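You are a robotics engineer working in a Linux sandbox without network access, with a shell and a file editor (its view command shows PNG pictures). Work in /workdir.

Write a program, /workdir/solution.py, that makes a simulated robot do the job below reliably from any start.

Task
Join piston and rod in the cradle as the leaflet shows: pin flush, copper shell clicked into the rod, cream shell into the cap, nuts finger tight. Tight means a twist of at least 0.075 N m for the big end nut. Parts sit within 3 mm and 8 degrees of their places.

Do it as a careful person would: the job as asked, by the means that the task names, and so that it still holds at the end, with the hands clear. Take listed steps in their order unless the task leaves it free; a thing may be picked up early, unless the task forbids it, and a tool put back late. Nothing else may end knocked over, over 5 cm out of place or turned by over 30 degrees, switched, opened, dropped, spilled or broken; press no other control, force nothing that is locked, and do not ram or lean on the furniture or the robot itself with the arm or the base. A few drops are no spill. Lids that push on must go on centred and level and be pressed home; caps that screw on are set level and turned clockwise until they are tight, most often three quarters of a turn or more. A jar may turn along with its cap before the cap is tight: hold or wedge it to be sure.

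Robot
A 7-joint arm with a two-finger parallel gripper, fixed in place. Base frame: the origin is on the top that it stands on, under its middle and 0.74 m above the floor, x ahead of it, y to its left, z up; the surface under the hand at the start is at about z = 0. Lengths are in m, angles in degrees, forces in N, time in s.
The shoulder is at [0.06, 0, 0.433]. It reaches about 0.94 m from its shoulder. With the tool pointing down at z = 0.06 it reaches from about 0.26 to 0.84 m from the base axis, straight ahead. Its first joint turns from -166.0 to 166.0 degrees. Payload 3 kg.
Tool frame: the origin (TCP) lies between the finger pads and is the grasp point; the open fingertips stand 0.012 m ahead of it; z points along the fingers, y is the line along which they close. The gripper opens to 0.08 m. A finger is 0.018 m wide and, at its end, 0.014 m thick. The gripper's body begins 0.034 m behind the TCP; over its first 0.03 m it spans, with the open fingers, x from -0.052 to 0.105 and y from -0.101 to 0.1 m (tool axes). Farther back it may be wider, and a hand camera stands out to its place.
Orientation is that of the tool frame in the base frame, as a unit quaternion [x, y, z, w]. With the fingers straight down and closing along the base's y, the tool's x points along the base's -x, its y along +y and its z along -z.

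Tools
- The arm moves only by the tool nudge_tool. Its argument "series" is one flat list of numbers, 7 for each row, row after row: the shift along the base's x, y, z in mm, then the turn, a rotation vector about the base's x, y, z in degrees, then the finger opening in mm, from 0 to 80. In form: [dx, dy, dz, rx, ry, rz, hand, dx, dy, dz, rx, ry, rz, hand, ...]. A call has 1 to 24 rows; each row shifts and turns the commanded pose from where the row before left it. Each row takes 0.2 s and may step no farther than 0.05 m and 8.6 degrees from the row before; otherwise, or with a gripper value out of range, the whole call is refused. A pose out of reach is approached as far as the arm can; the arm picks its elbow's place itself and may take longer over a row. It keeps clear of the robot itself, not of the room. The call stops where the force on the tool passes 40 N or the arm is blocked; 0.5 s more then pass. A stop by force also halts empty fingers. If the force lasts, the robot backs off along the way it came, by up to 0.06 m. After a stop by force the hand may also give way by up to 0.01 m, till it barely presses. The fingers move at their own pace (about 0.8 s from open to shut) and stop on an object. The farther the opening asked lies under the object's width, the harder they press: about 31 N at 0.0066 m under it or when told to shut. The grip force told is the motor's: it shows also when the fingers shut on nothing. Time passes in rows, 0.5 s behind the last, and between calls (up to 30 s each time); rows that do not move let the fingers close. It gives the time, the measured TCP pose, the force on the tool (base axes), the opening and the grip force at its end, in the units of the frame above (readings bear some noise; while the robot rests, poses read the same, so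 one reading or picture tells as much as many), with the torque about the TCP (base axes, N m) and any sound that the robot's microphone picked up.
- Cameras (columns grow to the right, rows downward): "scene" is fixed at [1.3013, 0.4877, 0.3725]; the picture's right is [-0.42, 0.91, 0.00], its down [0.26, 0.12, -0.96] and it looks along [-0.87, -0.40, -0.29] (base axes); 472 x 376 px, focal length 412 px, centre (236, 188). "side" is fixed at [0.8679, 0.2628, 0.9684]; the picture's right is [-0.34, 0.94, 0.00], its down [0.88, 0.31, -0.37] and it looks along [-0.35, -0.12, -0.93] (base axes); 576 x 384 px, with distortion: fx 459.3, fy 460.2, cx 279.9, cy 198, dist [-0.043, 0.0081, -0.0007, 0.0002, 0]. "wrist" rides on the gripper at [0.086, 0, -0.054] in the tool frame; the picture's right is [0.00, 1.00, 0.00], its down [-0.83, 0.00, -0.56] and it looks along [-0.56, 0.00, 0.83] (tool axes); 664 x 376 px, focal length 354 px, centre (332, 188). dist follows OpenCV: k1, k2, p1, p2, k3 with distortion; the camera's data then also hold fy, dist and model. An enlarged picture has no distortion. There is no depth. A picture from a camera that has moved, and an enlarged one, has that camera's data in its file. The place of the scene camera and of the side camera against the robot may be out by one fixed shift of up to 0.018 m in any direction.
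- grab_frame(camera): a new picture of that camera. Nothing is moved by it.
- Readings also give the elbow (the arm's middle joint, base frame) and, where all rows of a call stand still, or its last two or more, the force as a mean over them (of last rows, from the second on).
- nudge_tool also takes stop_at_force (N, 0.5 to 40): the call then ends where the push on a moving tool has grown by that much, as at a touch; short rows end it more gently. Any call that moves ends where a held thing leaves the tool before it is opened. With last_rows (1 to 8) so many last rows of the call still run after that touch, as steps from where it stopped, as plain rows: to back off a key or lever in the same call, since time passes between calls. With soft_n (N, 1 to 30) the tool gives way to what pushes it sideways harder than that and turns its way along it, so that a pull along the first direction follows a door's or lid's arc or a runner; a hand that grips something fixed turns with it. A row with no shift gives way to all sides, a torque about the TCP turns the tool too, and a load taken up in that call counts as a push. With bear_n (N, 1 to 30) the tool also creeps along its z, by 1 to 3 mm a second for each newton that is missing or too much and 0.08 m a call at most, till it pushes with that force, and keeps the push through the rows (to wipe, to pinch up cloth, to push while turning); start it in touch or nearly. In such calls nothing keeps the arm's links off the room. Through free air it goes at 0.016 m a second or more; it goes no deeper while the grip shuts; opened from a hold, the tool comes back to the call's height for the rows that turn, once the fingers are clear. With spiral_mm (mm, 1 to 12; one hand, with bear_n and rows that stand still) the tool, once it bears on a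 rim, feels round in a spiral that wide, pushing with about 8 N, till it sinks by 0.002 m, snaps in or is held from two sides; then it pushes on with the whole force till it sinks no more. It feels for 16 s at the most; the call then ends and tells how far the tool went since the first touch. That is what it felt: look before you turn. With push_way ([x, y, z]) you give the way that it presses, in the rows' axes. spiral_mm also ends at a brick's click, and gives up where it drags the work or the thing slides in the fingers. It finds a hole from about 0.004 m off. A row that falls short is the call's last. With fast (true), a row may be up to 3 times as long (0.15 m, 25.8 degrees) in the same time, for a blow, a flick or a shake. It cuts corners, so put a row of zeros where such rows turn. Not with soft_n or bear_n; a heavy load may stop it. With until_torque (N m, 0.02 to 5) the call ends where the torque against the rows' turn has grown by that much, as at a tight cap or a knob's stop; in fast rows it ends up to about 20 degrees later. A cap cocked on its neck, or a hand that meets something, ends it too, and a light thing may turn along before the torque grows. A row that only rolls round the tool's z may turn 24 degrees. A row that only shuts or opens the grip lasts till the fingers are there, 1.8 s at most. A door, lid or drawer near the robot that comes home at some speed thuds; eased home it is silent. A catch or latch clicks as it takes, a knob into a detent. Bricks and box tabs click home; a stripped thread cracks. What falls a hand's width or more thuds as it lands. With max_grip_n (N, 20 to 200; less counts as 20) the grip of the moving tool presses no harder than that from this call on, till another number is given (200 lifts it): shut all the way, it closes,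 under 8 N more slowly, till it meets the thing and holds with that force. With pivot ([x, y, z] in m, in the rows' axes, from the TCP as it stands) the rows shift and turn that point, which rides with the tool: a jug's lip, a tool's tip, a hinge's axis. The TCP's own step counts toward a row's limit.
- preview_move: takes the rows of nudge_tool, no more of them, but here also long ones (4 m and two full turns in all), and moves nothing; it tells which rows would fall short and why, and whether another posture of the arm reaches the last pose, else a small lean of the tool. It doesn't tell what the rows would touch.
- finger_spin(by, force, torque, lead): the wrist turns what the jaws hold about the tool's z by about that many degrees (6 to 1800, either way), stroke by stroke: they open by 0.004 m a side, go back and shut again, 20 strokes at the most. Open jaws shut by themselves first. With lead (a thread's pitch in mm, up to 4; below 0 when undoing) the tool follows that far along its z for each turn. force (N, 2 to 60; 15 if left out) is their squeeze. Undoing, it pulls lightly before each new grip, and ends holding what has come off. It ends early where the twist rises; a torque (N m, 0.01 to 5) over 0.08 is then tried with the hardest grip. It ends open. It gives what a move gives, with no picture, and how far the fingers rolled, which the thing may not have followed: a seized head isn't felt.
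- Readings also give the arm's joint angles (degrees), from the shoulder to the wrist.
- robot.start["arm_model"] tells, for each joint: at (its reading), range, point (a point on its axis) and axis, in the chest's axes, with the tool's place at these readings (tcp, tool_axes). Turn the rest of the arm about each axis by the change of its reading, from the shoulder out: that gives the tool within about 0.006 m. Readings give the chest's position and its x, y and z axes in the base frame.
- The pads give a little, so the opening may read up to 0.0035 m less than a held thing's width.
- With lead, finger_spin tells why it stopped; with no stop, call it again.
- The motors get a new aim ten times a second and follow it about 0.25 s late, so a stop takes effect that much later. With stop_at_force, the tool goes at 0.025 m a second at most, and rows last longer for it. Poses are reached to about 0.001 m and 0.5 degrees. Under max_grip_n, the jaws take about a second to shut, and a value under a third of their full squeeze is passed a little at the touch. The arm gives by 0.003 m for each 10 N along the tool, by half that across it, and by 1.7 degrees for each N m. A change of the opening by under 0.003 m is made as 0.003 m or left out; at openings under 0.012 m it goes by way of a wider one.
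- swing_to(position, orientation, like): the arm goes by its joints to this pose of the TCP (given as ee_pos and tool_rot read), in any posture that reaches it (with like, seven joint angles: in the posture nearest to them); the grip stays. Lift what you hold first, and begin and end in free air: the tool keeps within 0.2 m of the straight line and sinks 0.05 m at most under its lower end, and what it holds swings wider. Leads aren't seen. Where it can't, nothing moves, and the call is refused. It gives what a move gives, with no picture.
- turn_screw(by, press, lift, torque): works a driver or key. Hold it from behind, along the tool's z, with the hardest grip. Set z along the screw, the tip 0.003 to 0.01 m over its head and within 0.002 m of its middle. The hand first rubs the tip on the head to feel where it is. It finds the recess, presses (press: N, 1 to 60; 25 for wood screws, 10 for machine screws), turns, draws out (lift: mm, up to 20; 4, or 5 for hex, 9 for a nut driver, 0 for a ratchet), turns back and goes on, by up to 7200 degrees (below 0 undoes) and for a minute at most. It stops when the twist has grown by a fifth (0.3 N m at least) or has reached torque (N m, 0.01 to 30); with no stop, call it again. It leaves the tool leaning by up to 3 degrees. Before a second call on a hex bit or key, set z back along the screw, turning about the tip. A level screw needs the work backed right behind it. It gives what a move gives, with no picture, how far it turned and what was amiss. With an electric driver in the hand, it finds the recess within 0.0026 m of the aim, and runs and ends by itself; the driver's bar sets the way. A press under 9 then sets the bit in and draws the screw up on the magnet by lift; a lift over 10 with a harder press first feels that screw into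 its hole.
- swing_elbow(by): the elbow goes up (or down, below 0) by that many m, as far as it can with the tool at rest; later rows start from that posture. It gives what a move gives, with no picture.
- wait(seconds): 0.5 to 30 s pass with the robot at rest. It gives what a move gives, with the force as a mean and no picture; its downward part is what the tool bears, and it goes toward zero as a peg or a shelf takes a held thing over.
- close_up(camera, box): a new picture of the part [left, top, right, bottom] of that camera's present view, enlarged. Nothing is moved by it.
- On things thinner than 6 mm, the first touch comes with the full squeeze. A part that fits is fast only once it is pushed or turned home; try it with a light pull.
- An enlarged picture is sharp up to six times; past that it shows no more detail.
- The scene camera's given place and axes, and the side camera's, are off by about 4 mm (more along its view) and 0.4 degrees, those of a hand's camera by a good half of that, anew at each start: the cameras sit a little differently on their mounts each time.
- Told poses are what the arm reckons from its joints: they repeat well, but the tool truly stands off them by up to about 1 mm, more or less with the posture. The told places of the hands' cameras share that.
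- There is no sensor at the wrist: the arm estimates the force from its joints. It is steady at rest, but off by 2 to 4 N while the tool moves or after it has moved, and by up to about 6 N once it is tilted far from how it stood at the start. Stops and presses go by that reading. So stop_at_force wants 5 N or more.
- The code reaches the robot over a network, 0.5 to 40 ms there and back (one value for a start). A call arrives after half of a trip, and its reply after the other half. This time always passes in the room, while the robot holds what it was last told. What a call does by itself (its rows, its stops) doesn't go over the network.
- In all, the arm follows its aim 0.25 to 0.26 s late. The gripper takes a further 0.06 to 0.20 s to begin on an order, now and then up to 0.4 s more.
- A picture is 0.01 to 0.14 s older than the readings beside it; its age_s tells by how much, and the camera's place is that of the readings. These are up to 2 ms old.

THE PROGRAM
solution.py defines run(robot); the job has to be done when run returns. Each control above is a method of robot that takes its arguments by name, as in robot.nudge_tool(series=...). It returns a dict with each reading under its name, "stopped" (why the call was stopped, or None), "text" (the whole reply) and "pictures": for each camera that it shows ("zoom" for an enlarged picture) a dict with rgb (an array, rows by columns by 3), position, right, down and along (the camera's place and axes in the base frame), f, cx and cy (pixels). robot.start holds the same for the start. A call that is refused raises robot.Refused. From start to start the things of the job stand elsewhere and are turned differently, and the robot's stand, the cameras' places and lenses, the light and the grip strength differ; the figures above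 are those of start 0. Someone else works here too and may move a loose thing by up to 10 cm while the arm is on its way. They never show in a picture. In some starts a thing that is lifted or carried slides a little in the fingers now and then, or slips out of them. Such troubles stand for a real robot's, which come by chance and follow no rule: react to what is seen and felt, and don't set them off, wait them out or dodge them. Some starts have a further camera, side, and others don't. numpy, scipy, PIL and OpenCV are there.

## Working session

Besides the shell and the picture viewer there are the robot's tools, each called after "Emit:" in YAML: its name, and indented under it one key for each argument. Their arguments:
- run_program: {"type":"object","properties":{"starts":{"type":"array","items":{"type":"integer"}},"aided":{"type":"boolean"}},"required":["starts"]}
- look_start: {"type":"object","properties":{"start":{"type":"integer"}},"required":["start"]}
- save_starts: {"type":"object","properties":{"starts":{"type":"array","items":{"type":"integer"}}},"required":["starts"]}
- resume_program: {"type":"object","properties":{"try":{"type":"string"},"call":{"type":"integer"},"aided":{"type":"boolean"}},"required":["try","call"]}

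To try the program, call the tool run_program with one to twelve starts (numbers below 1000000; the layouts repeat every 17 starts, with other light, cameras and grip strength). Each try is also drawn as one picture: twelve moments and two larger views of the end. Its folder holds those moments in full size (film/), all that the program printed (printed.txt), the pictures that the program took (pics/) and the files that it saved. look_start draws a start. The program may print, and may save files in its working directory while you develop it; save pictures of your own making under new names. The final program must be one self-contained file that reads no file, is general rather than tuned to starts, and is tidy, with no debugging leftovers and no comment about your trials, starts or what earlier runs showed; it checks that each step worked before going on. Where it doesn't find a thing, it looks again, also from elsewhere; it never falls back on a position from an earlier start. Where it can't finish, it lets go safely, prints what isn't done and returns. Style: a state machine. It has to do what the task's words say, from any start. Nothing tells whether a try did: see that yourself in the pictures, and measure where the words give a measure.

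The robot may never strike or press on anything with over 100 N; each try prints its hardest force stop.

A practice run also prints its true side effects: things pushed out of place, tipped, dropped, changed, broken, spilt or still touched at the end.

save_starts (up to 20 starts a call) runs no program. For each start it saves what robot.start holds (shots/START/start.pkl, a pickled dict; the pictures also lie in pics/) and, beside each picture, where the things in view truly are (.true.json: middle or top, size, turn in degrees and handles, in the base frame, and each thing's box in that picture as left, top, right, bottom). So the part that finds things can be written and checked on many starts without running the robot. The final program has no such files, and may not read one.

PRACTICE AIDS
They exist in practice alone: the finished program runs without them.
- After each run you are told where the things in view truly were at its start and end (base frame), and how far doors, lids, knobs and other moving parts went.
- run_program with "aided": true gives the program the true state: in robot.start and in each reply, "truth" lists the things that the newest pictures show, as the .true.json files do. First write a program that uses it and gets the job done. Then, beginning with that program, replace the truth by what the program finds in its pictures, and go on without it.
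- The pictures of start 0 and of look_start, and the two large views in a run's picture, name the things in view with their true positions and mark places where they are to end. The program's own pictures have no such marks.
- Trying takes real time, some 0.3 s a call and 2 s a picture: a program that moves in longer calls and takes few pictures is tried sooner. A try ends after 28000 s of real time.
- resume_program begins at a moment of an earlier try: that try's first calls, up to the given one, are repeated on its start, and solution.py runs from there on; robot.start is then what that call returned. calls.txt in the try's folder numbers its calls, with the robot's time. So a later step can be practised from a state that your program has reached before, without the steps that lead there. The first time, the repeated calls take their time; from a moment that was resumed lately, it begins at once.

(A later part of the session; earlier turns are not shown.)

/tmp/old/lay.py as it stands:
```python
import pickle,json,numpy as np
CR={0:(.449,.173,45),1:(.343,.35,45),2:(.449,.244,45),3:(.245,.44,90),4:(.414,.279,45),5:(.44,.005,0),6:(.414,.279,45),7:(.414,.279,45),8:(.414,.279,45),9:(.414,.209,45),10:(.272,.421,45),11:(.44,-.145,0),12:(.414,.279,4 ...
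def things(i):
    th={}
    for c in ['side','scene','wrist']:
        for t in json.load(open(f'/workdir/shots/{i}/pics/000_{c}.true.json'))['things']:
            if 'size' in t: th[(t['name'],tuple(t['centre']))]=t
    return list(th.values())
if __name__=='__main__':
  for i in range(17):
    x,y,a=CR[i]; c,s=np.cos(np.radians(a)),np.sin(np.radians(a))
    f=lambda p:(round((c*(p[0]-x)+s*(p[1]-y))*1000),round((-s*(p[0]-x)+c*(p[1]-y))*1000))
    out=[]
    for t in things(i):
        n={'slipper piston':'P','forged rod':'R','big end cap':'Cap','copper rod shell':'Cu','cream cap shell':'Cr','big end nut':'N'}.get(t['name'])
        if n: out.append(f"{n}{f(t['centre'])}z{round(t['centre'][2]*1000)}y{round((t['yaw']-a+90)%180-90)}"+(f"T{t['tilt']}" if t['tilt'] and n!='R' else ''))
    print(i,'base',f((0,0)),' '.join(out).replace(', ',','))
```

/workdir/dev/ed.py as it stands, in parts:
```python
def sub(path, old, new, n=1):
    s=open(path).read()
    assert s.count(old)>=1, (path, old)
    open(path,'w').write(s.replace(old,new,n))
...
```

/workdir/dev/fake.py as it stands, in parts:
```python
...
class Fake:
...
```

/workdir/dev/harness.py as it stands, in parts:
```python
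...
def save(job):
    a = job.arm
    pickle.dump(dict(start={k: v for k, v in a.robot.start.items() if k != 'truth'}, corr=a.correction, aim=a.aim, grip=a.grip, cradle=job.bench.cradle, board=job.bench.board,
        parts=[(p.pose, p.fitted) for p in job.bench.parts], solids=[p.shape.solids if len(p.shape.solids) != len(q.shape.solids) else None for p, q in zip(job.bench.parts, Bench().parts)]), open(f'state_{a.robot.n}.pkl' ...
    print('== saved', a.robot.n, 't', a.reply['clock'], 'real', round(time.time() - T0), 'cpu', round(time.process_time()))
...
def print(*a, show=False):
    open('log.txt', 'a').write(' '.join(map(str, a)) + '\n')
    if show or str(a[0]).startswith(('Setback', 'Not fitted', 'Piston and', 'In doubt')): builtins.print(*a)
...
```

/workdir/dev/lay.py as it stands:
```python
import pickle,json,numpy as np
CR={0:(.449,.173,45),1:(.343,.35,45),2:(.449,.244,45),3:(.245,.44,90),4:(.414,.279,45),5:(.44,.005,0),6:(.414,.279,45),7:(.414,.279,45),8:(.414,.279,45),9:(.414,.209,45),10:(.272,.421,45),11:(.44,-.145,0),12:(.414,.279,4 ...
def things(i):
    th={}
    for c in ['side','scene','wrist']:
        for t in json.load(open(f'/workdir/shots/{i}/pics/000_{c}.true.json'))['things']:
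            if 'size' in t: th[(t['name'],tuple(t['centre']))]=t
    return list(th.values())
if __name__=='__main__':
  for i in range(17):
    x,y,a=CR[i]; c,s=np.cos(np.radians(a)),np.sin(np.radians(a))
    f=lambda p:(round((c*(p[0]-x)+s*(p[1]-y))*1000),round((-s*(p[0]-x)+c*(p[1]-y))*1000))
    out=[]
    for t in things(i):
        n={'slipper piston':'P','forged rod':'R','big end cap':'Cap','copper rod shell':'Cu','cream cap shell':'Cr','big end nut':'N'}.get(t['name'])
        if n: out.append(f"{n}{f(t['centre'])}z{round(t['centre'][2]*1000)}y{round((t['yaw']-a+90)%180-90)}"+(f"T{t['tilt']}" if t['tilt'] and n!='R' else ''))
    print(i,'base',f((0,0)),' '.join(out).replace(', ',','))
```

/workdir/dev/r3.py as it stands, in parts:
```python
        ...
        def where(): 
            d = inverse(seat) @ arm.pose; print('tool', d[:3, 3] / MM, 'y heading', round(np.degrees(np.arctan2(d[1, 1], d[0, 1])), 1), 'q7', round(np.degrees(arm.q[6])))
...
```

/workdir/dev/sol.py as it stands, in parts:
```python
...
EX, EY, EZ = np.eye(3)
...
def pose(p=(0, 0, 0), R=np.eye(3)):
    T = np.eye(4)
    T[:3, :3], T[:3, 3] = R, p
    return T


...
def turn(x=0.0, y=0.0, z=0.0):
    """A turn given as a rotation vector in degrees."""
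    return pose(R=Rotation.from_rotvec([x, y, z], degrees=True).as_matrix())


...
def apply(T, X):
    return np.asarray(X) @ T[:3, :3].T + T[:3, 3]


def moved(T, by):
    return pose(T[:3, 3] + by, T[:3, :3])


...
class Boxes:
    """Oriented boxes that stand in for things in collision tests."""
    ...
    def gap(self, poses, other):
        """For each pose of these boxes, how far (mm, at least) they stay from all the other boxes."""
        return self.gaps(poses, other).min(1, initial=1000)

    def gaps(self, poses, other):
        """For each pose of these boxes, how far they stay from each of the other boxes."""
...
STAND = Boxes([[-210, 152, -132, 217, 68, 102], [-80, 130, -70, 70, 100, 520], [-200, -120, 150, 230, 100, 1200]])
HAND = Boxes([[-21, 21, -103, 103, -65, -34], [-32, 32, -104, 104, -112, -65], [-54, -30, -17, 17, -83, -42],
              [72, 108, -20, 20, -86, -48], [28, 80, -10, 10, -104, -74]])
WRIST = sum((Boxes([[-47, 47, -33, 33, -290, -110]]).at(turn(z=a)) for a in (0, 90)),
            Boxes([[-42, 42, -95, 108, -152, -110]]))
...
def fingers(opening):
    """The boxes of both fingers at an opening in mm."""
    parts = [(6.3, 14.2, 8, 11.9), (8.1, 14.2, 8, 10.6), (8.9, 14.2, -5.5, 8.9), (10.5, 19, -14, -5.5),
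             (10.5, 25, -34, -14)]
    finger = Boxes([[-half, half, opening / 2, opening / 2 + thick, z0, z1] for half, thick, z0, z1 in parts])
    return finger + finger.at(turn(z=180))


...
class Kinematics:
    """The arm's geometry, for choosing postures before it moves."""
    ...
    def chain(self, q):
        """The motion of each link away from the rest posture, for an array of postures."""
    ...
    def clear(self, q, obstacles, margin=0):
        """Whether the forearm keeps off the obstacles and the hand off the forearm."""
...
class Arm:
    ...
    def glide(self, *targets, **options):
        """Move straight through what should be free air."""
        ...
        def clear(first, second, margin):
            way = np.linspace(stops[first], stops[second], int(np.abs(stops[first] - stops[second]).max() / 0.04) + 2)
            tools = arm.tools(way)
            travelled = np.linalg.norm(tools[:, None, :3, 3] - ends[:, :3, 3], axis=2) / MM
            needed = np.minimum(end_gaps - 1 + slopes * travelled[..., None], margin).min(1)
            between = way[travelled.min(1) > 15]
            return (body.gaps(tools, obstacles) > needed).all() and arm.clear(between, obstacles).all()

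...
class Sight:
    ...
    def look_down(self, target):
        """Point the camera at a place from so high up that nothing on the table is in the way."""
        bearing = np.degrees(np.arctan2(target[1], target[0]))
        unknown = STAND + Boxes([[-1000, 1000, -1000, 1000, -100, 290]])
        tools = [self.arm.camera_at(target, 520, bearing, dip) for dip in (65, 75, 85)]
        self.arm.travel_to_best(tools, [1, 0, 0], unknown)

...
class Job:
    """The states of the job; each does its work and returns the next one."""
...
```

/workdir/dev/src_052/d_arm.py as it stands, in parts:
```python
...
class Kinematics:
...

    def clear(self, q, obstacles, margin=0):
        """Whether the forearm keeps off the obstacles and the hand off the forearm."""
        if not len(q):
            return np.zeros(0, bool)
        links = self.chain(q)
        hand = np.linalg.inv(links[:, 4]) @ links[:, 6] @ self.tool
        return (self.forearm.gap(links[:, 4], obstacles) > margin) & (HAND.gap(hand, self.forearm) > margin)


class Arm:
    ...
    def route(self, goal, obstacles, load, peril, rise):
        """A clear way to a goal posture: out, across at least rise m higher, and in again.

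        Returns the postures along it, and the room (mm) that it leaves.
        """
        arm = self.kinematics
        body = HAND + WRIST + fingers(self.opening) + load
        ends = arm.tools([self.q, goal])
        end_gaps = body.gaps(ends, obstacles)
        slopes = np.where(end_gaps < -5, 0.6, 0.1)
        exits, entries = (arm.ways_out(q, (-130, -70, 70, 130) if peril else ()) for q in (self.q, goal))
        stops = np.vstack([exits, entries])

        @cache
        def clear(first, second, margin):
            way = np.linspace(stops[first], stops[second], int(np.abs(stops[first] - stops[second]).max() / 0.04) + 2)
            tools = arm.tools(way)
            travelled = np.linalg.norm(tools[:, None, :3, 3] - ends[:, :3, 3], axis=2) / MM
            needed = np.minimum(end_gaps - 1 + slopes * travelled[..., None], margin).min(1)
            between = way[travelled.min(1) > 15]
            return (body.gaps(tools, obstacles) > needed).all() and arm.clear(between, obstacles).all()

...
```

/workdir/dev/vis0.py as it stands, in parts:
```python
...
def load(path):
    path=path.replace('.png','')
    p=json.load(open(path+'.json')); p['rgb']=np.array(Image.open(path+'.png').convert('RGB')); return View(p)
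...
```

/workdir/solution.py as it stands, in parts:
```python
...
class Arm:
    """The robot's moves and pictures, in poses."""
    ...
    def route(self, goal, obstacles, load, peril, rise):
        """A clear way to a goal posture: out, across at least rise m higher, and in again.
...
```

View /workdir/runs/056_start1030/film.png

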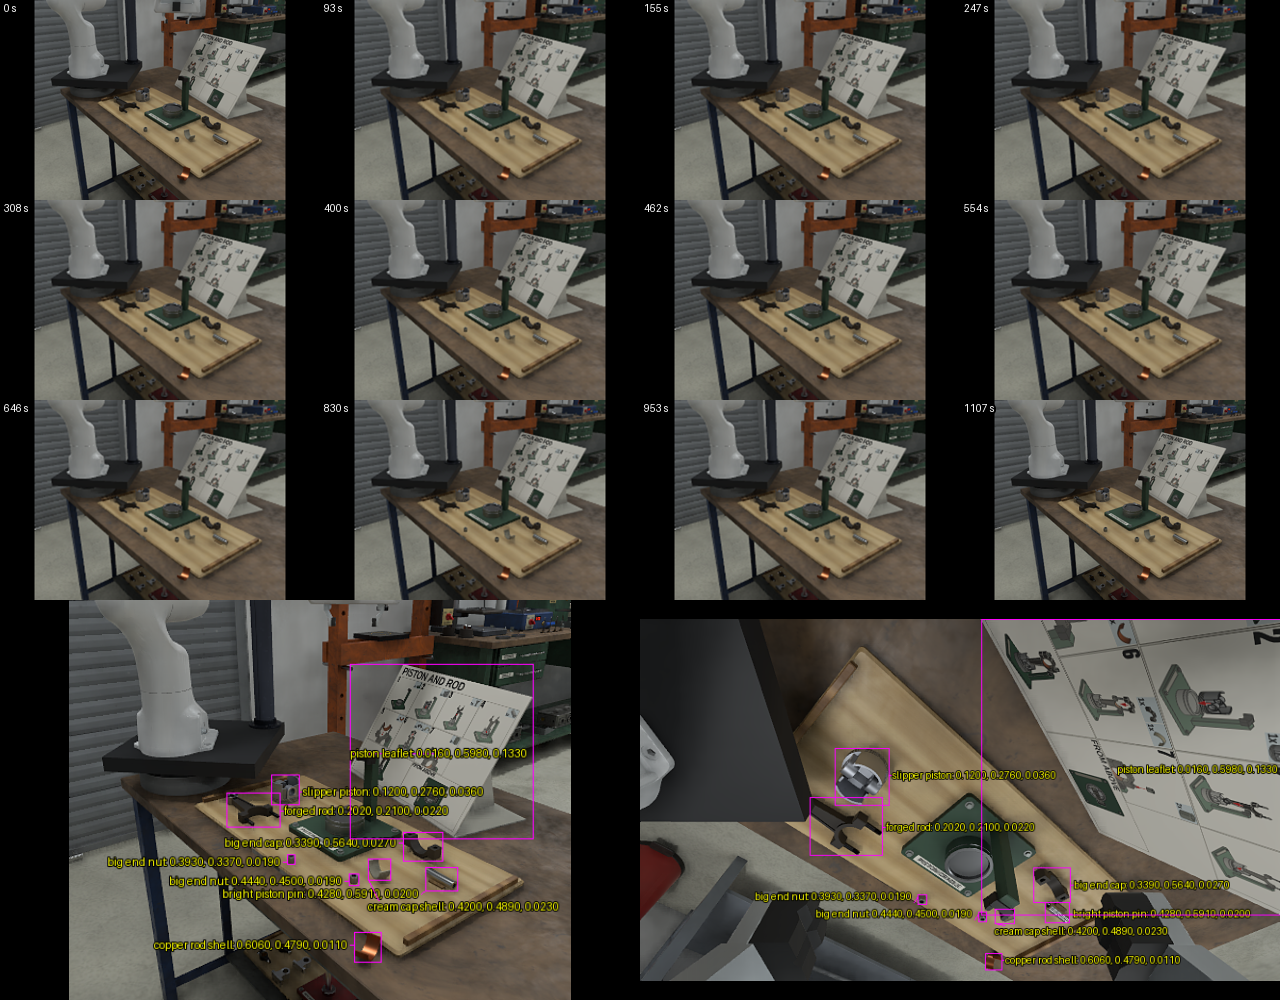

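Emit:
save_starts:
  starts: [1030]

```text
shots/1030: start.pkl, pics/000_scene.true.json, pics/000_wrist.true.json, pics/000_side.true.json
```

```bash
cd /workdir; cat dev/fake.py | head -120; cat runs/056_start1030/printed.txt | head -3; grep -n -B2 -A3 -i "stop" runs/056_start1033/calls.txt | head -30; ls runs/056_start1033
```

```text
"""kinematics-only stand-in. usage: fake.py 3 4:7 ... (layout:seed moves a part / drops one)"""
import sys, pickle, time, traceback; sys.path.insert(0,'/workdir/dev')
import sol
from sol import *
import lay
np.set_printoptions(precision=2, suppress=True, linewidth=200)
class Refused(Exception): pass
class Fake:
    Refused=Refused
    def __init__(s,i):
        s.start=pickle.load(open(f'/workdir/shots/{i}/start.pkl','rb')); s.kin=Kinematics(s.start); s.q=np.radians(s.start['joint angles'])
        s.kin.limits=np.radians(s.start['arm_model']['range'])
        s.aim=s.kin.tools([s.q])[0]; s.open=80; s.width=0; s.swings=0; s.spun=0
    def reply(s,stopped=None,text=''):
        T=s.kin.tools([s.q])[0]
        return {'ee_pos':T[:3,3],'tool_rot':Rotation.from_matrix(T[:3,:3]).as_quat(),'joint angles':np.degrees(s.q),'opening':max(s.open,s.width)*MM,'force':[0,0,0],'text':text,'stopped':stopped}
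    def nudge_tool(s,series,**o):
        for r in np.reshape(series,(-1,7)):
            s.aim=pose(s.aim[:3,3]+r[:3]*MM,(turn(*r[3:6])@s.aim)[:3,:3]); s.open=r[6]
            if r[6]>s.width: s.width=0
        q,ok=s.kin.solve(s.aim,s.q,ease=0.0); s.q=q[0]
        return s.reply(None if ok[0] else 'out of reach', 'heard: snap' if o.get('stop_at_force')==5 else '')
    def swing_to(s,position,orientation,like):
        s.aim=pose(position,Rotation.from_quat(orientation).as_matrix()); s.q=s.kin.solve(s.aim,np.radians(like),ease=0)[0][0]; s.swings+=1
        return s.reply()
    def finger_spin(s,by,**o):
        s.width=0; s.open=21; return s.reply('the twist at the wrist rose to the torque asked for')
class Pic:
    def __init__(s,arm): s.pose=s.nominal=arm.pose@arm.mount; s.eye=s.pose[:3,3]; s.tool=arm.pose
Arm.picture=lambda s,*a:Pic(s)
Arm.mosaic=lambda s:Pic(s)
Sight.track=lambda s,part,v,strays,*a,**k:Fit(200,.9,strays[0] if part.engaged and 'nut' in part.name else part.pose)
def measure(s,part):
    v=[s.look_at(part)]; v.append(s.look_at(part,v)); return v
Sight.measure=measure
Sight.follow_cradle=Sight.find_leaflet=lambda s:None
InsertPin.convinced=lambda s,seen:True
RunNut.aim=lambda s:s.hand.aim()
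_pick=Hand.pick
def pick(s,part,plan):
    g=s.arm.set_grip
    def sg(o,**k):
        if o==0: s.arm.robot.width=plan.grasp.width
        g(o,**k)
    s.arm.set_grip=sg
    try: _pick(s,part,plan)
    finally: del s.arm.set_grip
Hand.pick=pick
def from_truth(job, things):
    b = job.bench; nuts = list(b.nuts)
    names = {'slipper piston': b.piston, 'forged rod': b.rod, 'big end cap': b.cap, 'copper rod shell': b.copper, 'cream cap shell': b.cream, 'bright piston pin': b.pin}
    h = job.sight.heading(b.cradle)
    for t in things:
        p = (nuts.pop() if nuts else None) if t['name'] == 'big end nut' else names.get(t['name'])
        if not p: continue
        R = turn(z=t['yaw']) @ p.rests[0]
        if p is b.rod: R = turn(z=h + (t['yaw'] - h - 83 + 90) % 180 - 90) @ ON_FACE
        if p is b.pin: R = turn(z=h)
        p.pose = pose(t['centre']) @ R @ pose(-p.shape.middle)
    if b.pin.pose is None: b.pin.pose=b.cradle@shift(230,10,20)
def real_layout(job,i):
    """poses as measured in a real run of this layout, if there is one"""
    try: st=pickle.load(open(f'/workdir/dev/layout{i}.pkl','rb'))
    except FileNotFoundError: return False
    job.bench.fixture.pose=st[0]
    for p,T in zip(job.bench.parts,st[1]): p.pose=T
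    return True
def displace(job,part,rng,drop):
    b=job.bench; old=part.pose
    for _ in range(500):
        d=rng.uniform(-1,1,2)*(0.25 if drop else 0.1)
        if np.linalg.norm(d)>(0.25 if drop else 0.1): continue
        R=old[:3,:3]
        if drop: R=(turn(z=rng.uniform(0,360))@part.rests[rng.integers(len(part.rests))])[:3,:3]
        mid=apply(old,part.shape.middle)+[*d,0]
        T=b.rested(part.shape,pose(mid,R)@pose(-part.shape.middle))
        g=b.ground(apply(T,part.shape.hull)); c=apply(inverse(b.cradle),mid)/MM
        if np.ptp(g)<1e-6 and part.shape.boxes.gap(T,b.things(part))[0]>2 and -215<c[1]<140 and abs(c[0])<420 and np.hypot(mid[0]-.06,mid[1])<0.8 and np.hypot(mid[0],mid[1])>0.28:
            part.pose=T; return f"{'drop' if drop else 'move'} {part.name} {c.round()} up{T[2,:3].round(1)}"
    return 'none'
LOG=[]
class Dev(Job):
    def choose(s):
        if s.event and s.undone() and s.undone()[0].part is s.event[0]:
            LOG.append(displace(s,*s.event)); s.event=None
        s.t=time.time(); return super().choose()
    def fetch(s):
        p=s.plan; LOG.append(f"{type(s.task).__name__[:3]}:{s.task.part.name[:3]} c{p.cost:.1f}"+(' skew' if np.any(p.grasp.skew) else '')+(f" {time.time()-s.t:.0f}s" if time.time()-s.t>6 else ''))
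        if s.stop and s.stop(s): raise StopIteration
        return super().fetch()
    def drag_out(s):
        p=s.task.part; a=p.middle; t=time.time(); r=super().drag_out(); LOG.append(f"Drag:{p.name[:3]} {(s.bench.cradle[:3,:3].T@(p.middle-a)/MM)[:2].round()} {time.time()-t:.0f}s")
        if p.shape.boxes.gap(p.pose,s.bench.things(p))[0]>3: p.pose=s.bench.rested(p.shape,p.pose)
        return r
    def recover(s):
        if s.rounds['setbacks']>=4: return s.leave
        return super().recover()
    stop=None
sol.print=lambda *a: LOG.append('\n  !! '+a[0]) if str(a[0]).startswith(('Setback','Not fitted')) else None
def make(arg):
    i,_,seed=arg.partition(':'); i=int(i)
    job=Dev(Fake(i)); b=job.bench; job.event=None
    if not real_layout(job,i):
        x,y,a=lay.CR[i]; b.fixture.pose=pose([x,y,0])@turn(z=a); from_truth(job,lay.things(i))
    job.oriented=True; job.orient=job.choose; b.board=b.cradle
    if seed:
        rng=np.random.default_rng([i,int(seed)]); job.event=(b.parts[int(seed)%8],rng,int(seed)>=100)
    return job
def why(job, tools, opening, touched, without=()):
    b = job.bench
    obs = dict(table=TABLE.at(b.cradle), board=BOARD.at(b.cradle), stand=STAND, **{n: B.at(b.cradle) for n, B in dict(rails=RAILS, chocks=CHOCKS, fixture=FIXTURE, bolts=BOLTS, leaflet=LEAFLET).items()}, **{p.name: p.shape.boxes.at(p.pose) for p in b.known(*without)})
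    for T in tools:
        out = [(bn, n, round(float(g), 1)) for bn, body in dict(hand=HAND, wrist=WRIST, fingers=fingers(opening)).items() for n, B in obs.items()
               if (g := body.gap(T, B)[0]) < 2.5 and not (bn == 'fingers' and (n in [p.name for p in touched] or n in ('table', 'board') and g > -1.5))]
        q,c=job.arm.kinematics.postures(T, b.obstacles(*without))
        print('   ', out, np.degrees(q[0]).round(), c)
def from_state(path, layout=0):
    st=pickle.load(open('/workdir/runs/'+path,'rb')); robot=Fake(layout); robot.start=st['start']; robot.kin=Kinematics(robot.start); robot.kin.limits=np.radians(robot.start['arm_model']['range'])
    job=Dev(robot); job.event=None; job.bench.fixture.pose=job.bench.board=st['cradle']; job.oriented=True; job.orient=job.choose
    for part,(T,f),s in zip(job.bench.parts,st['parts'],st['solids']):
Setback: the cradle is nowhere to be seen.
Setback: the cradle is nowhere to be seen.
Setback: the cradle is nowhere to be seen.
calls.txt
film
film.png
pics
printed.txt
solution.py
```

```bash
cd /workdir/dev; cat > t_orient.py <<'E'
import sys,pickle,glob
from fake import *
for i in sys.argv[1:]:
    r=Fake(i); job=Job(r); arm=job.arm
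    print(i, r.start['ee_pos'], r.start['joint angles'], 'chest', r.start['chest position'])
    arm.glide(moved(arm.pose, EZ * max(0.38 - arm.pose[2, 3], 0)), step=40)
    unknown = STAND + Boxes([[-1000, 1000, -1000, 1000, -100, 290]])
    print(' q', np.degrees(arm.q).round(), arm.pose[:3,3], 'clear', arm.kinematics.clear(arm.q[None], unknown), (HAND+WRIST+fingers(80)).gaps(arm.pose[None], unknown))
    L=arm.kinematics.chain(arm.q[None]); print(' forearm gaps', arm.kinematics.forearm.gaps(L[:,4], unknown), HAND.gap(np.linalg.inv(L[:,4])@L[:,6]@arm.kinematics.tool, arm.kinematics.forearm))
    t=time.time()
    try: job.sight.look_down(apply(turn(z=40), 0.5*EX)); print(' ok', np.degrees(arm.q).round())
    except Unreachable as e: print(' ', e)
    print(' ', round(time.time()-t,1))
E
python t_orient.py 1030 10; cat ../runs/056_start1033/printed.txt; sed -n 1,3p ../runs/056_start1033/calls.txt; python - <<'E'
import pickle
for i in (1030,10):
    s=pickle.load(open(f'/workdir/shots/{i}/start.pkl','rb')); print(s['arm_model']); print(s['chest axes'])
E
```

```text
1030 [-0.0331, 0.4089, 0.3363] [52.9, -21.5, 50.8, 148.7, 22.6, 47.5, 85.9] chest [0.0002, 0.0, 0.433]
 q [ 55. -27.  47. 146.  24.  56.  85.] [-0.03  0.41  0.38] clear [False] [[266.11 234.98  74.98  78.11]]
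 forearm gaps [[413.07  44.44 -49.42 225.07]] [23.6]
  the arm cannot get to a place to look from
  4.6
10 [0.0622, 0.462, 0.2784] [88.0, 0.0, 1.7, 144.3, 0.0, 35.7, 89.7] chest [0.0, 0.0001, 0.433]
 q [ 88. -11.   2. 139.   0.  52.  89.] [0.06 0.46 0.38] clear [ True] [[266.07 287.65 140.36  78.07]]
 forearm gaps [[413.58  96.09  54.3  225.58]] [23.62]
 ok [ 45. -16.  -0. 135.   2.  80.   4.]
  0.2
Setback: the cream shell has slipped out of the fingers.
Setback: the cream shell has slipped out of the fingers.
Setback: the cream shell is not where it seemed to be.
Piston and rod are joined.
1 1.4 s nudge_tool
2 3.2 s swing_to
3 3.2 s grab_frame
{'at': [52.85, -21.52, 50.8, 148.7, 22.58, 47.55, 85.93], 'range': [[-164.0, 164.0], [-99.0, 99.0], [-164.0, 164.0], [6.0, 174.0], [-164.0, 164.0], [-33.0, 179.0], [-209.0, 119.0]], 'point': [[0.06, 0.0, 0.0], [0.06, 0.0, 0.0], [-0.01, -0.0924, 0.294], [-0.0317, -0.0151, 0.3131], [-0.0394, 0.3211, 0.1104], [-0.0394, 0.3211, 0.1104], [-0.0331, 0.409, 0.0034]], 'axis': [[0.0, 0.0, 1.0], [-0.7971, 0.6039, 0.0], [-0.2216, -0.2924, 0.9303], [-0.9391, -0.193, -0.2843], [0.0528, 0.7364, -0.6744], [-0.9975, 0.0707, -0.001], [0.001, 0.0007, -1.0]], 'slides': [False, False, False, False, False, False, False], 'tcp': [-0.033, 0.4091, -0.0966], 'tool_axes': [[-1.0, -0.0002, -0.001], [-0.0002, 1.0, 0.0007], [0.001, 0.0007, -1.0]]}
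[[1.0, 0.0004, 0.0], [-0.0004, 1.0, 0.0], [0.0, 0.0, 1.0]]
{'at': [88.01, 0.02, 1.72, 144.26, 0.03, 35.68, 89.65], 'range': [[-164.0, 164.0], [-99.0, 99.0], [-164.0, 164.0], [6.0, 174.0], [-164.0, 164.0], [-33.0, 179.0], [-209.0, 119.0]], 'point': [[0.06, 0.0, 0.0], [0.06, 0.0, 0.0], [0.06, 0.0001, 0.316], [0.0604, 0.0826, 0.316], [0.0618, 0.3738, 0.0524], [0.0618, 0.3738, 0.0524], [0.0622, 0.4619, -0.0545]], 'axis': [[0.0, 0.0, 1.0], [-0.9994, 0.0346, 0.0], [0.0, 0.0003, 1.0], [-1.0, 0.0047, 0.0], [0.0027, 0.5839, -0.8118], [-1.0, 0.0051, 0.0003], [-0.0003, 0.0007, -1.0]], 'slides': [False, False, False, False, False, False, False], 'tcp': [0.0621, 0.4619, -0.1545], 'tool_axes': [[-1.0, -0.001, 0.0003], [-0.001, 1.0, 0.0007], [-0.0003, 0.0007, -1.0]]}
[[1.0, 0.0, 0.0], [0.0, 1.0, 0.0], [0.0, 0.0, 1.0]]
```

```bash
cd /workdir/dev; cat > t_post.py <<'E'
import sys,pickle
from fake import *
from PIL import Image, ImageDraw
ims=[]
for i in sys.argv[1:]:
    s=pickle.load(open(f'/workdir/shots/{i}/start.pkl','rb')); kin=Kinematics(s); q=np.radians(s['joint angles'])
    L=kin.chain(q[None]); print(i,kin.forearm.gaps(L[:,4],STAND))
    for cam in ('scene','side'):
        if cam not in s['pictures']: continue
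        p=s['pictures'][cam]; im=Image.fromarray(p['rgb']); k=600/im.width; im=im.resize((600,int(im.height*k))); d=ImageDraw.Draw(im)
        R=np.array([p['right'],p['down'],p['along']])
        def px(P):
            c=(np.array(P)-p['position'])@R.T; return tuple(((c[:2]/c[2]*p['f'])+[p['cx'],p['cy']])*k)
        for x in (-.2,-.12):
            for y in (.15,.23):
                d.line([px([x,y,.1]),px([x,y,.7])],fill='red')
        ims.append(im)
W=Image.new('RGB',(1200,480*((len(ims)+1)//2)))
for n,im in enumerate(ims): W.paste(im,(600*(n%2),480*(n//2)))
W.save('/tmp/m.png')
E
python t_post.py 1030 10
```

```text
1030 [[365.99  51.34 -44.81]]
10 [[309.    51.42  56.03]]
```

View /tmp/m.png

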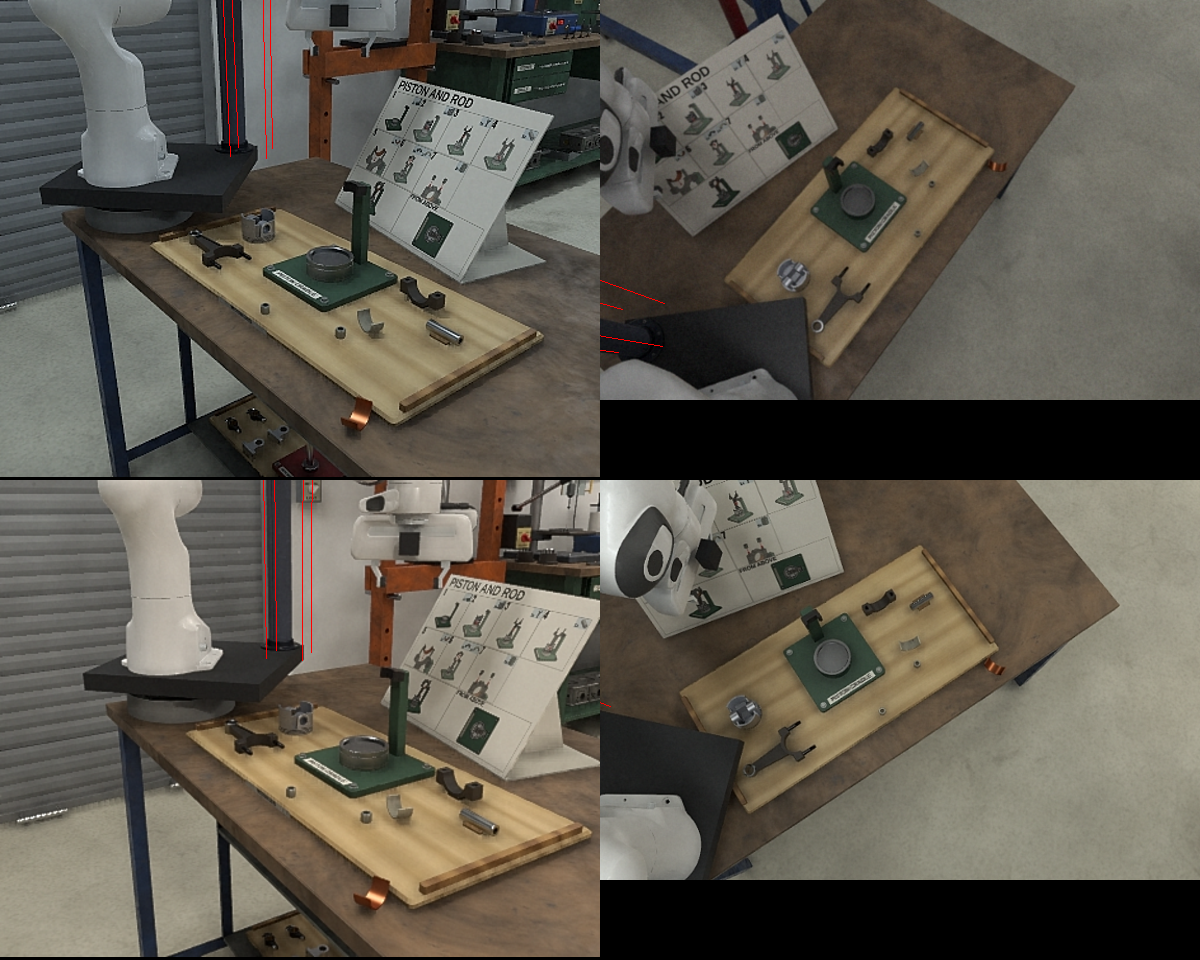

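```bash
cd /workdir/dev && python - <<'E'
from ed import sub
p='/workdir/src/d_arm.py'
sub(p, '''    def clear(self, q, obstacles, margin=0):
        """Whether the forearm keeps off the obstacles and the hand off the forearm."""
        if not len(q):
            return np.zeros(0, bool)
        links = self.chain(q)
        hand = np.linalg.inv(links[:, 4]) @ links[:, 6] @ self.tool
        return (self.forearm.gap(links[:, 4], obstacles) > margin) & (HAND.gap(hand, self.forearm) > margin)
''', '''    def gaps(self, q, obstacles):
        """The room (mm) that the forearm has toward each obstacle and toward the hand."""
        links = self.chain(q)
        hand = np.linalg.inv(links[:, 4]) @ links[:, 6] @ self.tool
        return np.c_[self.forearm.gaps(links[:, 4], obstacles), HAND.gap(hand, self.forearm)]

    def clear(self, q, obstacles, margins):
        return (self.gaps(q, obstacles) > margins).all(1) if len(q) else np.zeros(0, bool)
''')
sub(p, '''        slopes = np.where(end_gaps < -5, 0.6, 0.1)
''', '''        slopes = np.where(end_gaps < -5, 0.6, 0.1)
        leeway = np.minimum(arm.gaps(self.q[None], obstacles) - 1, 0)       # a forearm that is too near may get away
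''')
sub(p, "arm.clear(between, obstacles).all()", "arm.clear(between, obstacles, leeway).all()")
E
grep -n "def gap" -A22 ../src/a_geometry.py; grep -n "\.clear(" ../src/*.py; cd .. && ./build.sh && cd dev && python t_orient.py 1030 10 2>&1 | sed 's/clear.*//' 
```

```text
100:    def gap(self, poses, other):
101-        """For each pose of these boxes, how far (mm, at least) they stay from all the other boxes."""
102-        return self.gaps(poses, other).min(1, initial=1000)
103-
104:    def gaps(self, poses, other):
105-        """For each pose of these boxes, how far they stay from each of the other boxes."""
106-        poses = np.reshape(poses, (-1, 1, 4, 4))
107-        if len(poses) > 200:
108-            return np.vstack([self.gaps(half, other) for half in np.array_split(poses, 2)])
109-        frames = poses @ self.frames
110-        back = other.frames[:, :3, :3].transpose(0, 2, 1)
111-        R = back @ frames[:, :, None, :3, :3]
112-        t = (back @ (frames[:, :, None, :3, 3] - other.frames[:, :3, 3])[..., None])[..., 0]
113-        a, b = np.broadcast_to(self.half[:, None], t.shape), np.broadcast_to(other.half, t.shape)
114-        gaps = (np.abs(t) - b - (np.abs(R) @ a[..., None])[..., 0]).max(-1)
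115-        near = gaps < 0.04
116-        R, t, a, b = R[near], t[near], a[near], b[near]
117-        own = R.transpose(0, 2, 1)
118-        axes = np.concatenate([own] + [np.cross(own, e) for e in np.eye(3)], 1)
119-        length = np.linalg.norm(axes, axis=2)
120-        reach = np.abs(axes @ R) @ a[..., None] + np.abs(axes) @ b[..., None]
121-        along = (np.abs(axes @ t[..., None]) - reach)[..., 0] / np.maximum(length, 1e-3)
122-        gaps[near] = np.maximum(gaps[near], np.where(length > 1e-3, along, -1).max(1))
123-        return gaps.min(1, initial=1.0) / MM
124-
125-    def block(self, eye, points):
126-        """Which of the points a box hides from the eye."""
../src/d_arm.py:92:        reached[reached] = self.clear(q[reached], obstacles, 10)
../src/d_arm.py:239:            return (body.gaps(tools, obstacles) > needed).all() and arm.clear(between, obstacles, leeway).all()
../src/h_steps.py:248:        self.arm.heard.clear()
../src/h_steps.py:290:        self.arm.heard.clear()
1030 [-0.0331, 0.4089, 0.3363] [52.9, -21.5, 50.8, 148.7, 22.6, 47.5, 85.9] chest [0.0002, 0.0, 0.433]
Traceback (most recent call last):
  File "/workdir/dev/t_orient.py", line 8, in <module>
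    print(' q', np.degrees(arm.q).round(), arm.pose[:3,3], '
                                                                    ~~~~~~~~~~~~~~~~~~~~^^^^^^^^^^^^^^^^^^^^^^
TypeError: Kinematics.
```

Emit:
save_starts:
  starts: [2050,2067,2084,2101,2118,2135,2152,2169,2053,2070,2087,2104,2055,2072,2089,2106,2054,2071,2088,2105]

```text
shots/2050: start.pkl, pics/000_scene.true.json, pics/000_wrist.true.json, pics/000_side.true.json
shots/2067: start.pkl, pics/000_scene.true.json, pics/000_wrist.true.json, pics/000_side.true.json
shots/2084: start.pkl, pics/000_scene.true.json, pics/000_wrist.true.json, pics/000_side.true.json
shots/2101: start.pkl, pics/000_scene.true.json, pics/000_wrist.true.json, pics/000_side.true.json
shots/2118: start.pkl, pics/000_scene.true.json, pics/000_wrist.true.json, pics/000_side.true.json
shots/2135: start.pkl, pics/000_scene.true.json, pics/000_wrist.true.json, pics/000_side.true.json
shots/2152: start.pkl, pics/000_scene.true.json, pics/000_wrist.true.json, pics/000_side.true.json
shots/2169: start.pkl, pics/000_scene.true.json, pics/000_wrist.true.json, pics/000_side.true.json
shots/2053: start.pkl, pics/000_scene.true.json, pics/000_wrist.true.json, pics/000_side.true.json
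shots/2070: start.pkl, pics/000_scene.true.json, pics/000_wrist.true.json, pics/000_side.true.json
shots/2087: start.pkl, pics/000_scene.true.json, pics/000_wrist.true.json, pics/000_side.true.json
shots/2104: start.pkl, pics/000_scene.true.json, pics/000_wrist.true.json, pics/000_side.true.json
shots/2055: start.pkl, pics/000_scene.true.json, pics/000_wrist.true.json, pics/000_side.true.json
shots/2072: start.pkl, pics/000_scene.true.json, pics/000_wrist.true.json, pics/000_side.true.json
shots/2089: start.pkl, pics/000_scene.true.json, pics/000_wrist.true.json, pics/000_side.true.json
shots/2106: start.pkl, pics/000_scene.true.json, pics/000_wrist.true.json, pics/000_side.true.json
shots/2054: start.pkl, pics/000_scene.true.json, pics/000_wrist.true.json, pics/000_side.true.json
shots/2071: start.pkl, pics/000_scene.true.json, pics/000_wrist.true.json, pics/000_side.true.json
shots/2088: start.pkl, pics/000_scene.true.json, pics/000_wrist.true.json, pics/000_side.true.json
shots/2105: start.pkl, pics/000_scene.true.json, pics/000_wrist.true.json, pics/000_side.true.json
```

```bash
cd /workdir/dev; cat > t_orient.py <<'E'
import sys,pickle,glob
from fake import *
for i in sys.argv[1:]:
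    r=Fake(i); job=Job(r); arm=job.arm
    arm.glide(moved(arm.pose, EZ * max(0.38 - arm.pose[2, 3], 0)), step=40)
    unknown = STAND + Boxes([[-1000, 1000, -1000, 1000, -100, 290]])
    g=arm.kinematics.gaps(arm.q[None], unknown)[0].round()
    ahead = np.degrees(np.arctan2(arm.pose[1, 3], arm.pose[0, 3])); b=min(range(-80, 121, 40), key=lambda b: abs(b - ahead))
    t=time.time(); trail=[]; sw=r.swing_to
    r.swing_to=lambda **a:(trail.append(a['like']), sw(**a))[1]
    q0=arm.q
    try: job.sight.look_down(apply(turn(z=b), 0.5*EX)); res='ok'
    except Unreachable as e: res=str(e)
    qs=np.vstack([q0,*np.radians(trail)]); way=np.concatenate([np.linspace(a,c,12) for a,c in zip(qs,qs[1:])]) if trail else qs
    print(i, int(i)%17, np.array(r.start['ee_pos']), np.round(r.start['joint angles']).astype(int), 'post', g[2], b, res, len(trail), np.degrees(arm.q).round().astype(int), arm.kinematics.gaps(way,unknown)[:,2].min().round(), f'{time.time()-t:.1f}s')
E
python t_orient.py 1030 10 $(ls ../shots | awk '$1>2000')
```

```text
1030 10 [-0.03  0.41  0.34] [ 53 -22  51 149  23  48  86] post -49.0 80 ok 2 [ 87  -9   0 128   2  80   6] -49.0 0.2s
10 10 [0.06 0.46 0.28] [ 88   0   2 144   0  36  90] post 54.0 80 ok 1 [ 87  -9   0 128   2  80   6] 54.0 0.2s
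2050 10 [0.46 0.26 0.29] [ 34   1   0 141   0  38  34] post 146.0 40 ok 1 [ 45 -16   0 135   2  80   4] 109.0 0.2s
2053 13 [0.49 0.25 0.35] [ 29  -2   2 134   0  49  31] post 167.0 40 ok 1 [ 45 -16   0 135   2  80   4] 109.0 0.2s
2054 14 [0.48 0.05 0.27] [  4  -4   3 151   0  32   7] post 122.0 0 ok 1 [  0 -19   0 137   0  81   0] 122.0 0.2s
2055 15 [0.19 0.36 0.28] [ 70 -13   1 158   0  34  70] post 85.0 80 ok 1 [ 87  -9   0 128   2  80   6] 62.0 0.1s
2067 10 [0.1  0.47 0.28] [ 84   2   0 142   0  36  85] post 73.0 80 ok 1 [ 87  -9   0 128   2  80   6] 62.0 0.1s
2070 13 [0.35 0.28 0.3 ] [ 42 -13   2 154   1  38  44] post 79.0 40 ok 1 [ 45 -16   0 135   2  80   4] 79.0 0.2s
2071 14 [ 0.48 -0.09  0.32] [ 17 -12 -30 149  -9  42  -6] post 134.0 0 ok 1 [  0 -19   0 137   0  81   0] 118.0 0.2s
2072 15 [0.05 0.43 0.34] [ 60 -14  32 146  10  46  84] post 14.0 80 ok 1 [ 87  -9   0 128   2  81   6] 14.0 0.2s
2084 10 [0.45 0.33 0.3 ] [ 39   4   1 134   0  42  40] post 165.0 40 ok 1 [ 45 -16   0 135   2  80   4] 109.0 0.2s
2087 13 [0.5  0.09 0.32] [ 10  -6   2 144   0  42  12] post 145.0 0 ok 1 [  0 -19   0 137   0  81   0] 131.0 0.2s
2088 14 [0.32 0.38 0.32] [ 53  -6   3 144   0  43  56] post 112.0 40 ok 1 [ 45 -16   0 135   2  80   4] 109.0 0.2s
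2089 15 [0.48 0.03 0.28] [  1  -7   3 152   1  35   3] post 120.0 0 ok 1 [  0 -19   0 137   0  80   0] 120.0 0.2s
2101 10 [-0.    0.48  0.32] [ 97  -1   0 138   0  42  97] post 24.0 80 ok 1 [ 87  -9   0 128   2  80   6] 24.0 0.2s
2104 13 [0.25 0.44 0.31] [ 65  -2   2 141   0  41  67] post 118.0 80 ok 1 [ 87  -9   0 128   2  80   6] 62.0 0.2s
2105 14 [0.12 0.39 0.32] [ 78 -17   4 155   2  42  80] post 66.0 80 ok 1 [ 87  -9   0 128   2  80   6] 63.0 0.2s
2106 15 [ 0.48 -0.01  0.27] [ 14  -5 -16 151  -2  33   0] post 126.0 0 ok 1 [  0 -19   0 137   0  81   0] 126.0 0.2s
2118 10 [0.49 0.06 0.34] [  7 -11   2 147   0  45   8] post 131.0 0 ok 1 [  0 -19   0 137   0  81   0] 131.0 0.2s
2135 10 [0.13 0.46 0.32] [ 77  -5   4 142   0  43  80] post 82.0 80 ok 1 [ 87  -9   0 128   2  80   6] 62.0 0.2s
2152 10 [-0.01  0.44  0.37] [ 51 -18  47 141  17  52  86] post -24.0 80 ok 2 [ 87  -9   0 128   2  80   6] -24.0 0.2s
2169 10 [0.36 0.33 0.32] [ 46  -8   2 146   0  42  47] post 108.0 40 ok 1 [ 45 -16   0 135   2  80   4] 108.0 0.2s
```

```bash
cd /workdir/runs/056_start1033; python - <<'E'
rows=[l.split() for l in open('calls.txt')]
names=[r[3] for r in rows]; t=[float(r[1]) for r in rows]
print(set(len(r) for r in rows))
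i=0
while i<len(rows):
    j=i
    while j<len(rows) and names[j]=='nudge_tool': j+=1
    if j-i>=10: print(rows[i][0], rows[j-1][0], j-i, t[i], [round(t[k]-t[k-1],1) for k in range(i,j)])
    i=max(j,i+1)
E
ls film; ls pics | wc -l; cat pics/$(ls pics | grep json | sed -n 40p) | head -c 600
```

```text
{4}
774 792 19 1064.1 [1.0, 2.3, 0.9, 0.8, 0.7, 0.9, 2.1, 0.7, 0.7, 0.8, 0.7, 0.7, 0.7, 0.8, 0.7, 0.7, 1.1, 0.7, 1.4]
00_0s.png
01_52s.png
02_100s.png
03_162s.png
04_271s.png
05_418s.png
06_644s.png
07_796s.png
08_978s.png
09_1206s.png
10_1494s.png
11_1893s.png
628
{"position": [0.3537, 0.1665, 0.2002], "right": [-0.6396, 0.7688, 0.0026], "down": [0.638, 0.529, 0.5596], "along": [0.4288, 0.3596, -0.8287], "f": 402.2, "cx": 332.6, "cy": 187.4, "age_s": 0.028}
```

View /workdir/runs/056_start1033/film.png

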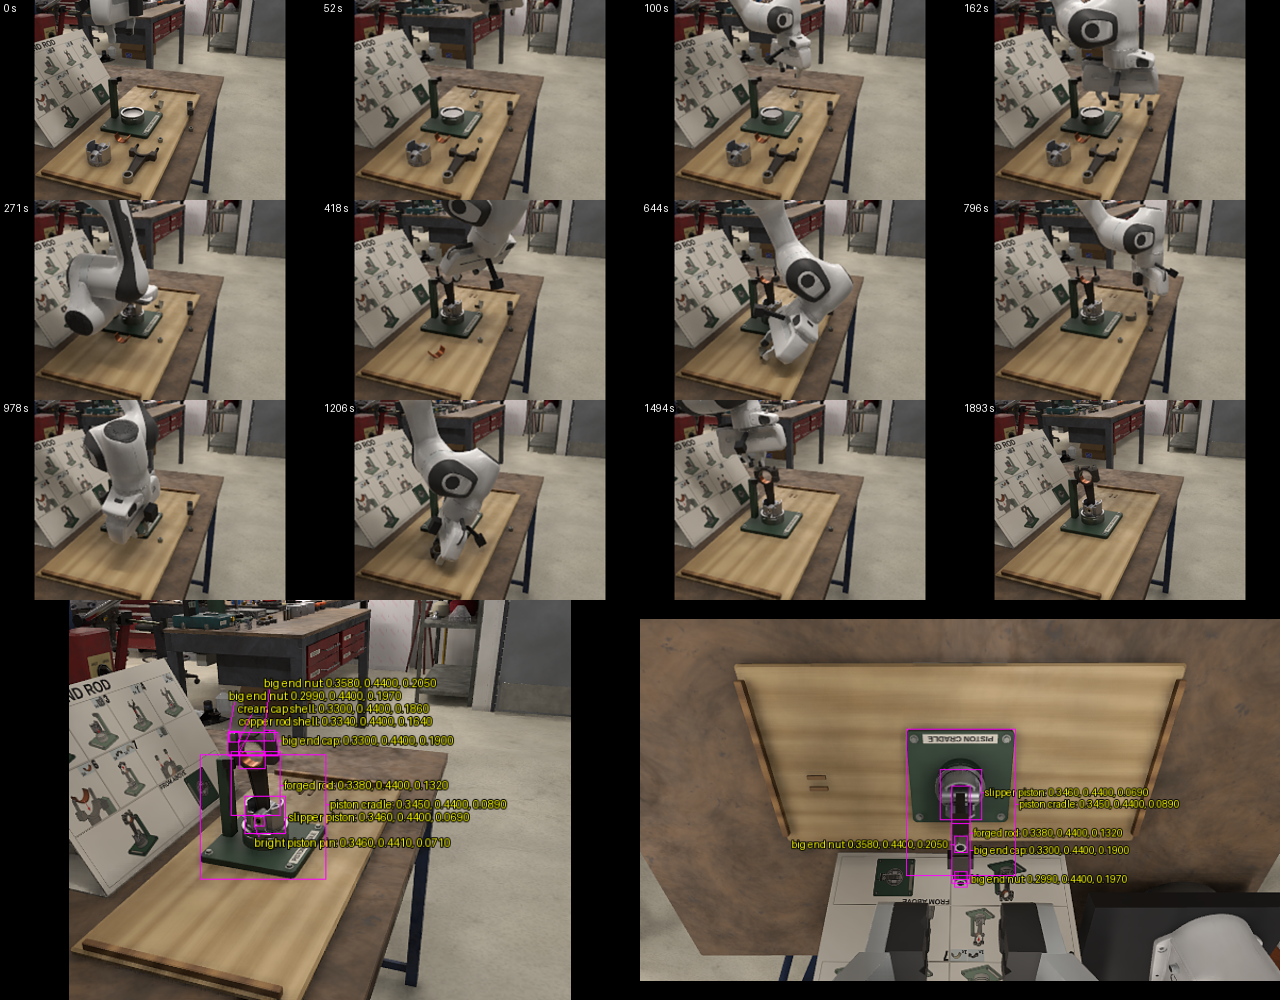

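```bash
cd /workdir/dev && python fake.py 10 2>&1 | tail -3; cd ..; awk 'length>120' solution.py; md5sum solution.py
```

```text
10 OK 81s swings 346 | Lay:pis c4.4 | Sea:pis c2.4 | Sta:rod c5.4 | Lay:pin c5.5 7s | Ins:pin c1.9 | Cli:cop c2.6 | Cli:cre c0.8 | Lay:cap c8.5 | Fit:cap c2.2 | Run:fir c2.4 | Run:sec c2.2
9c7b905cde3d94efa2e1fa1dd4f2962c  solution.py
```

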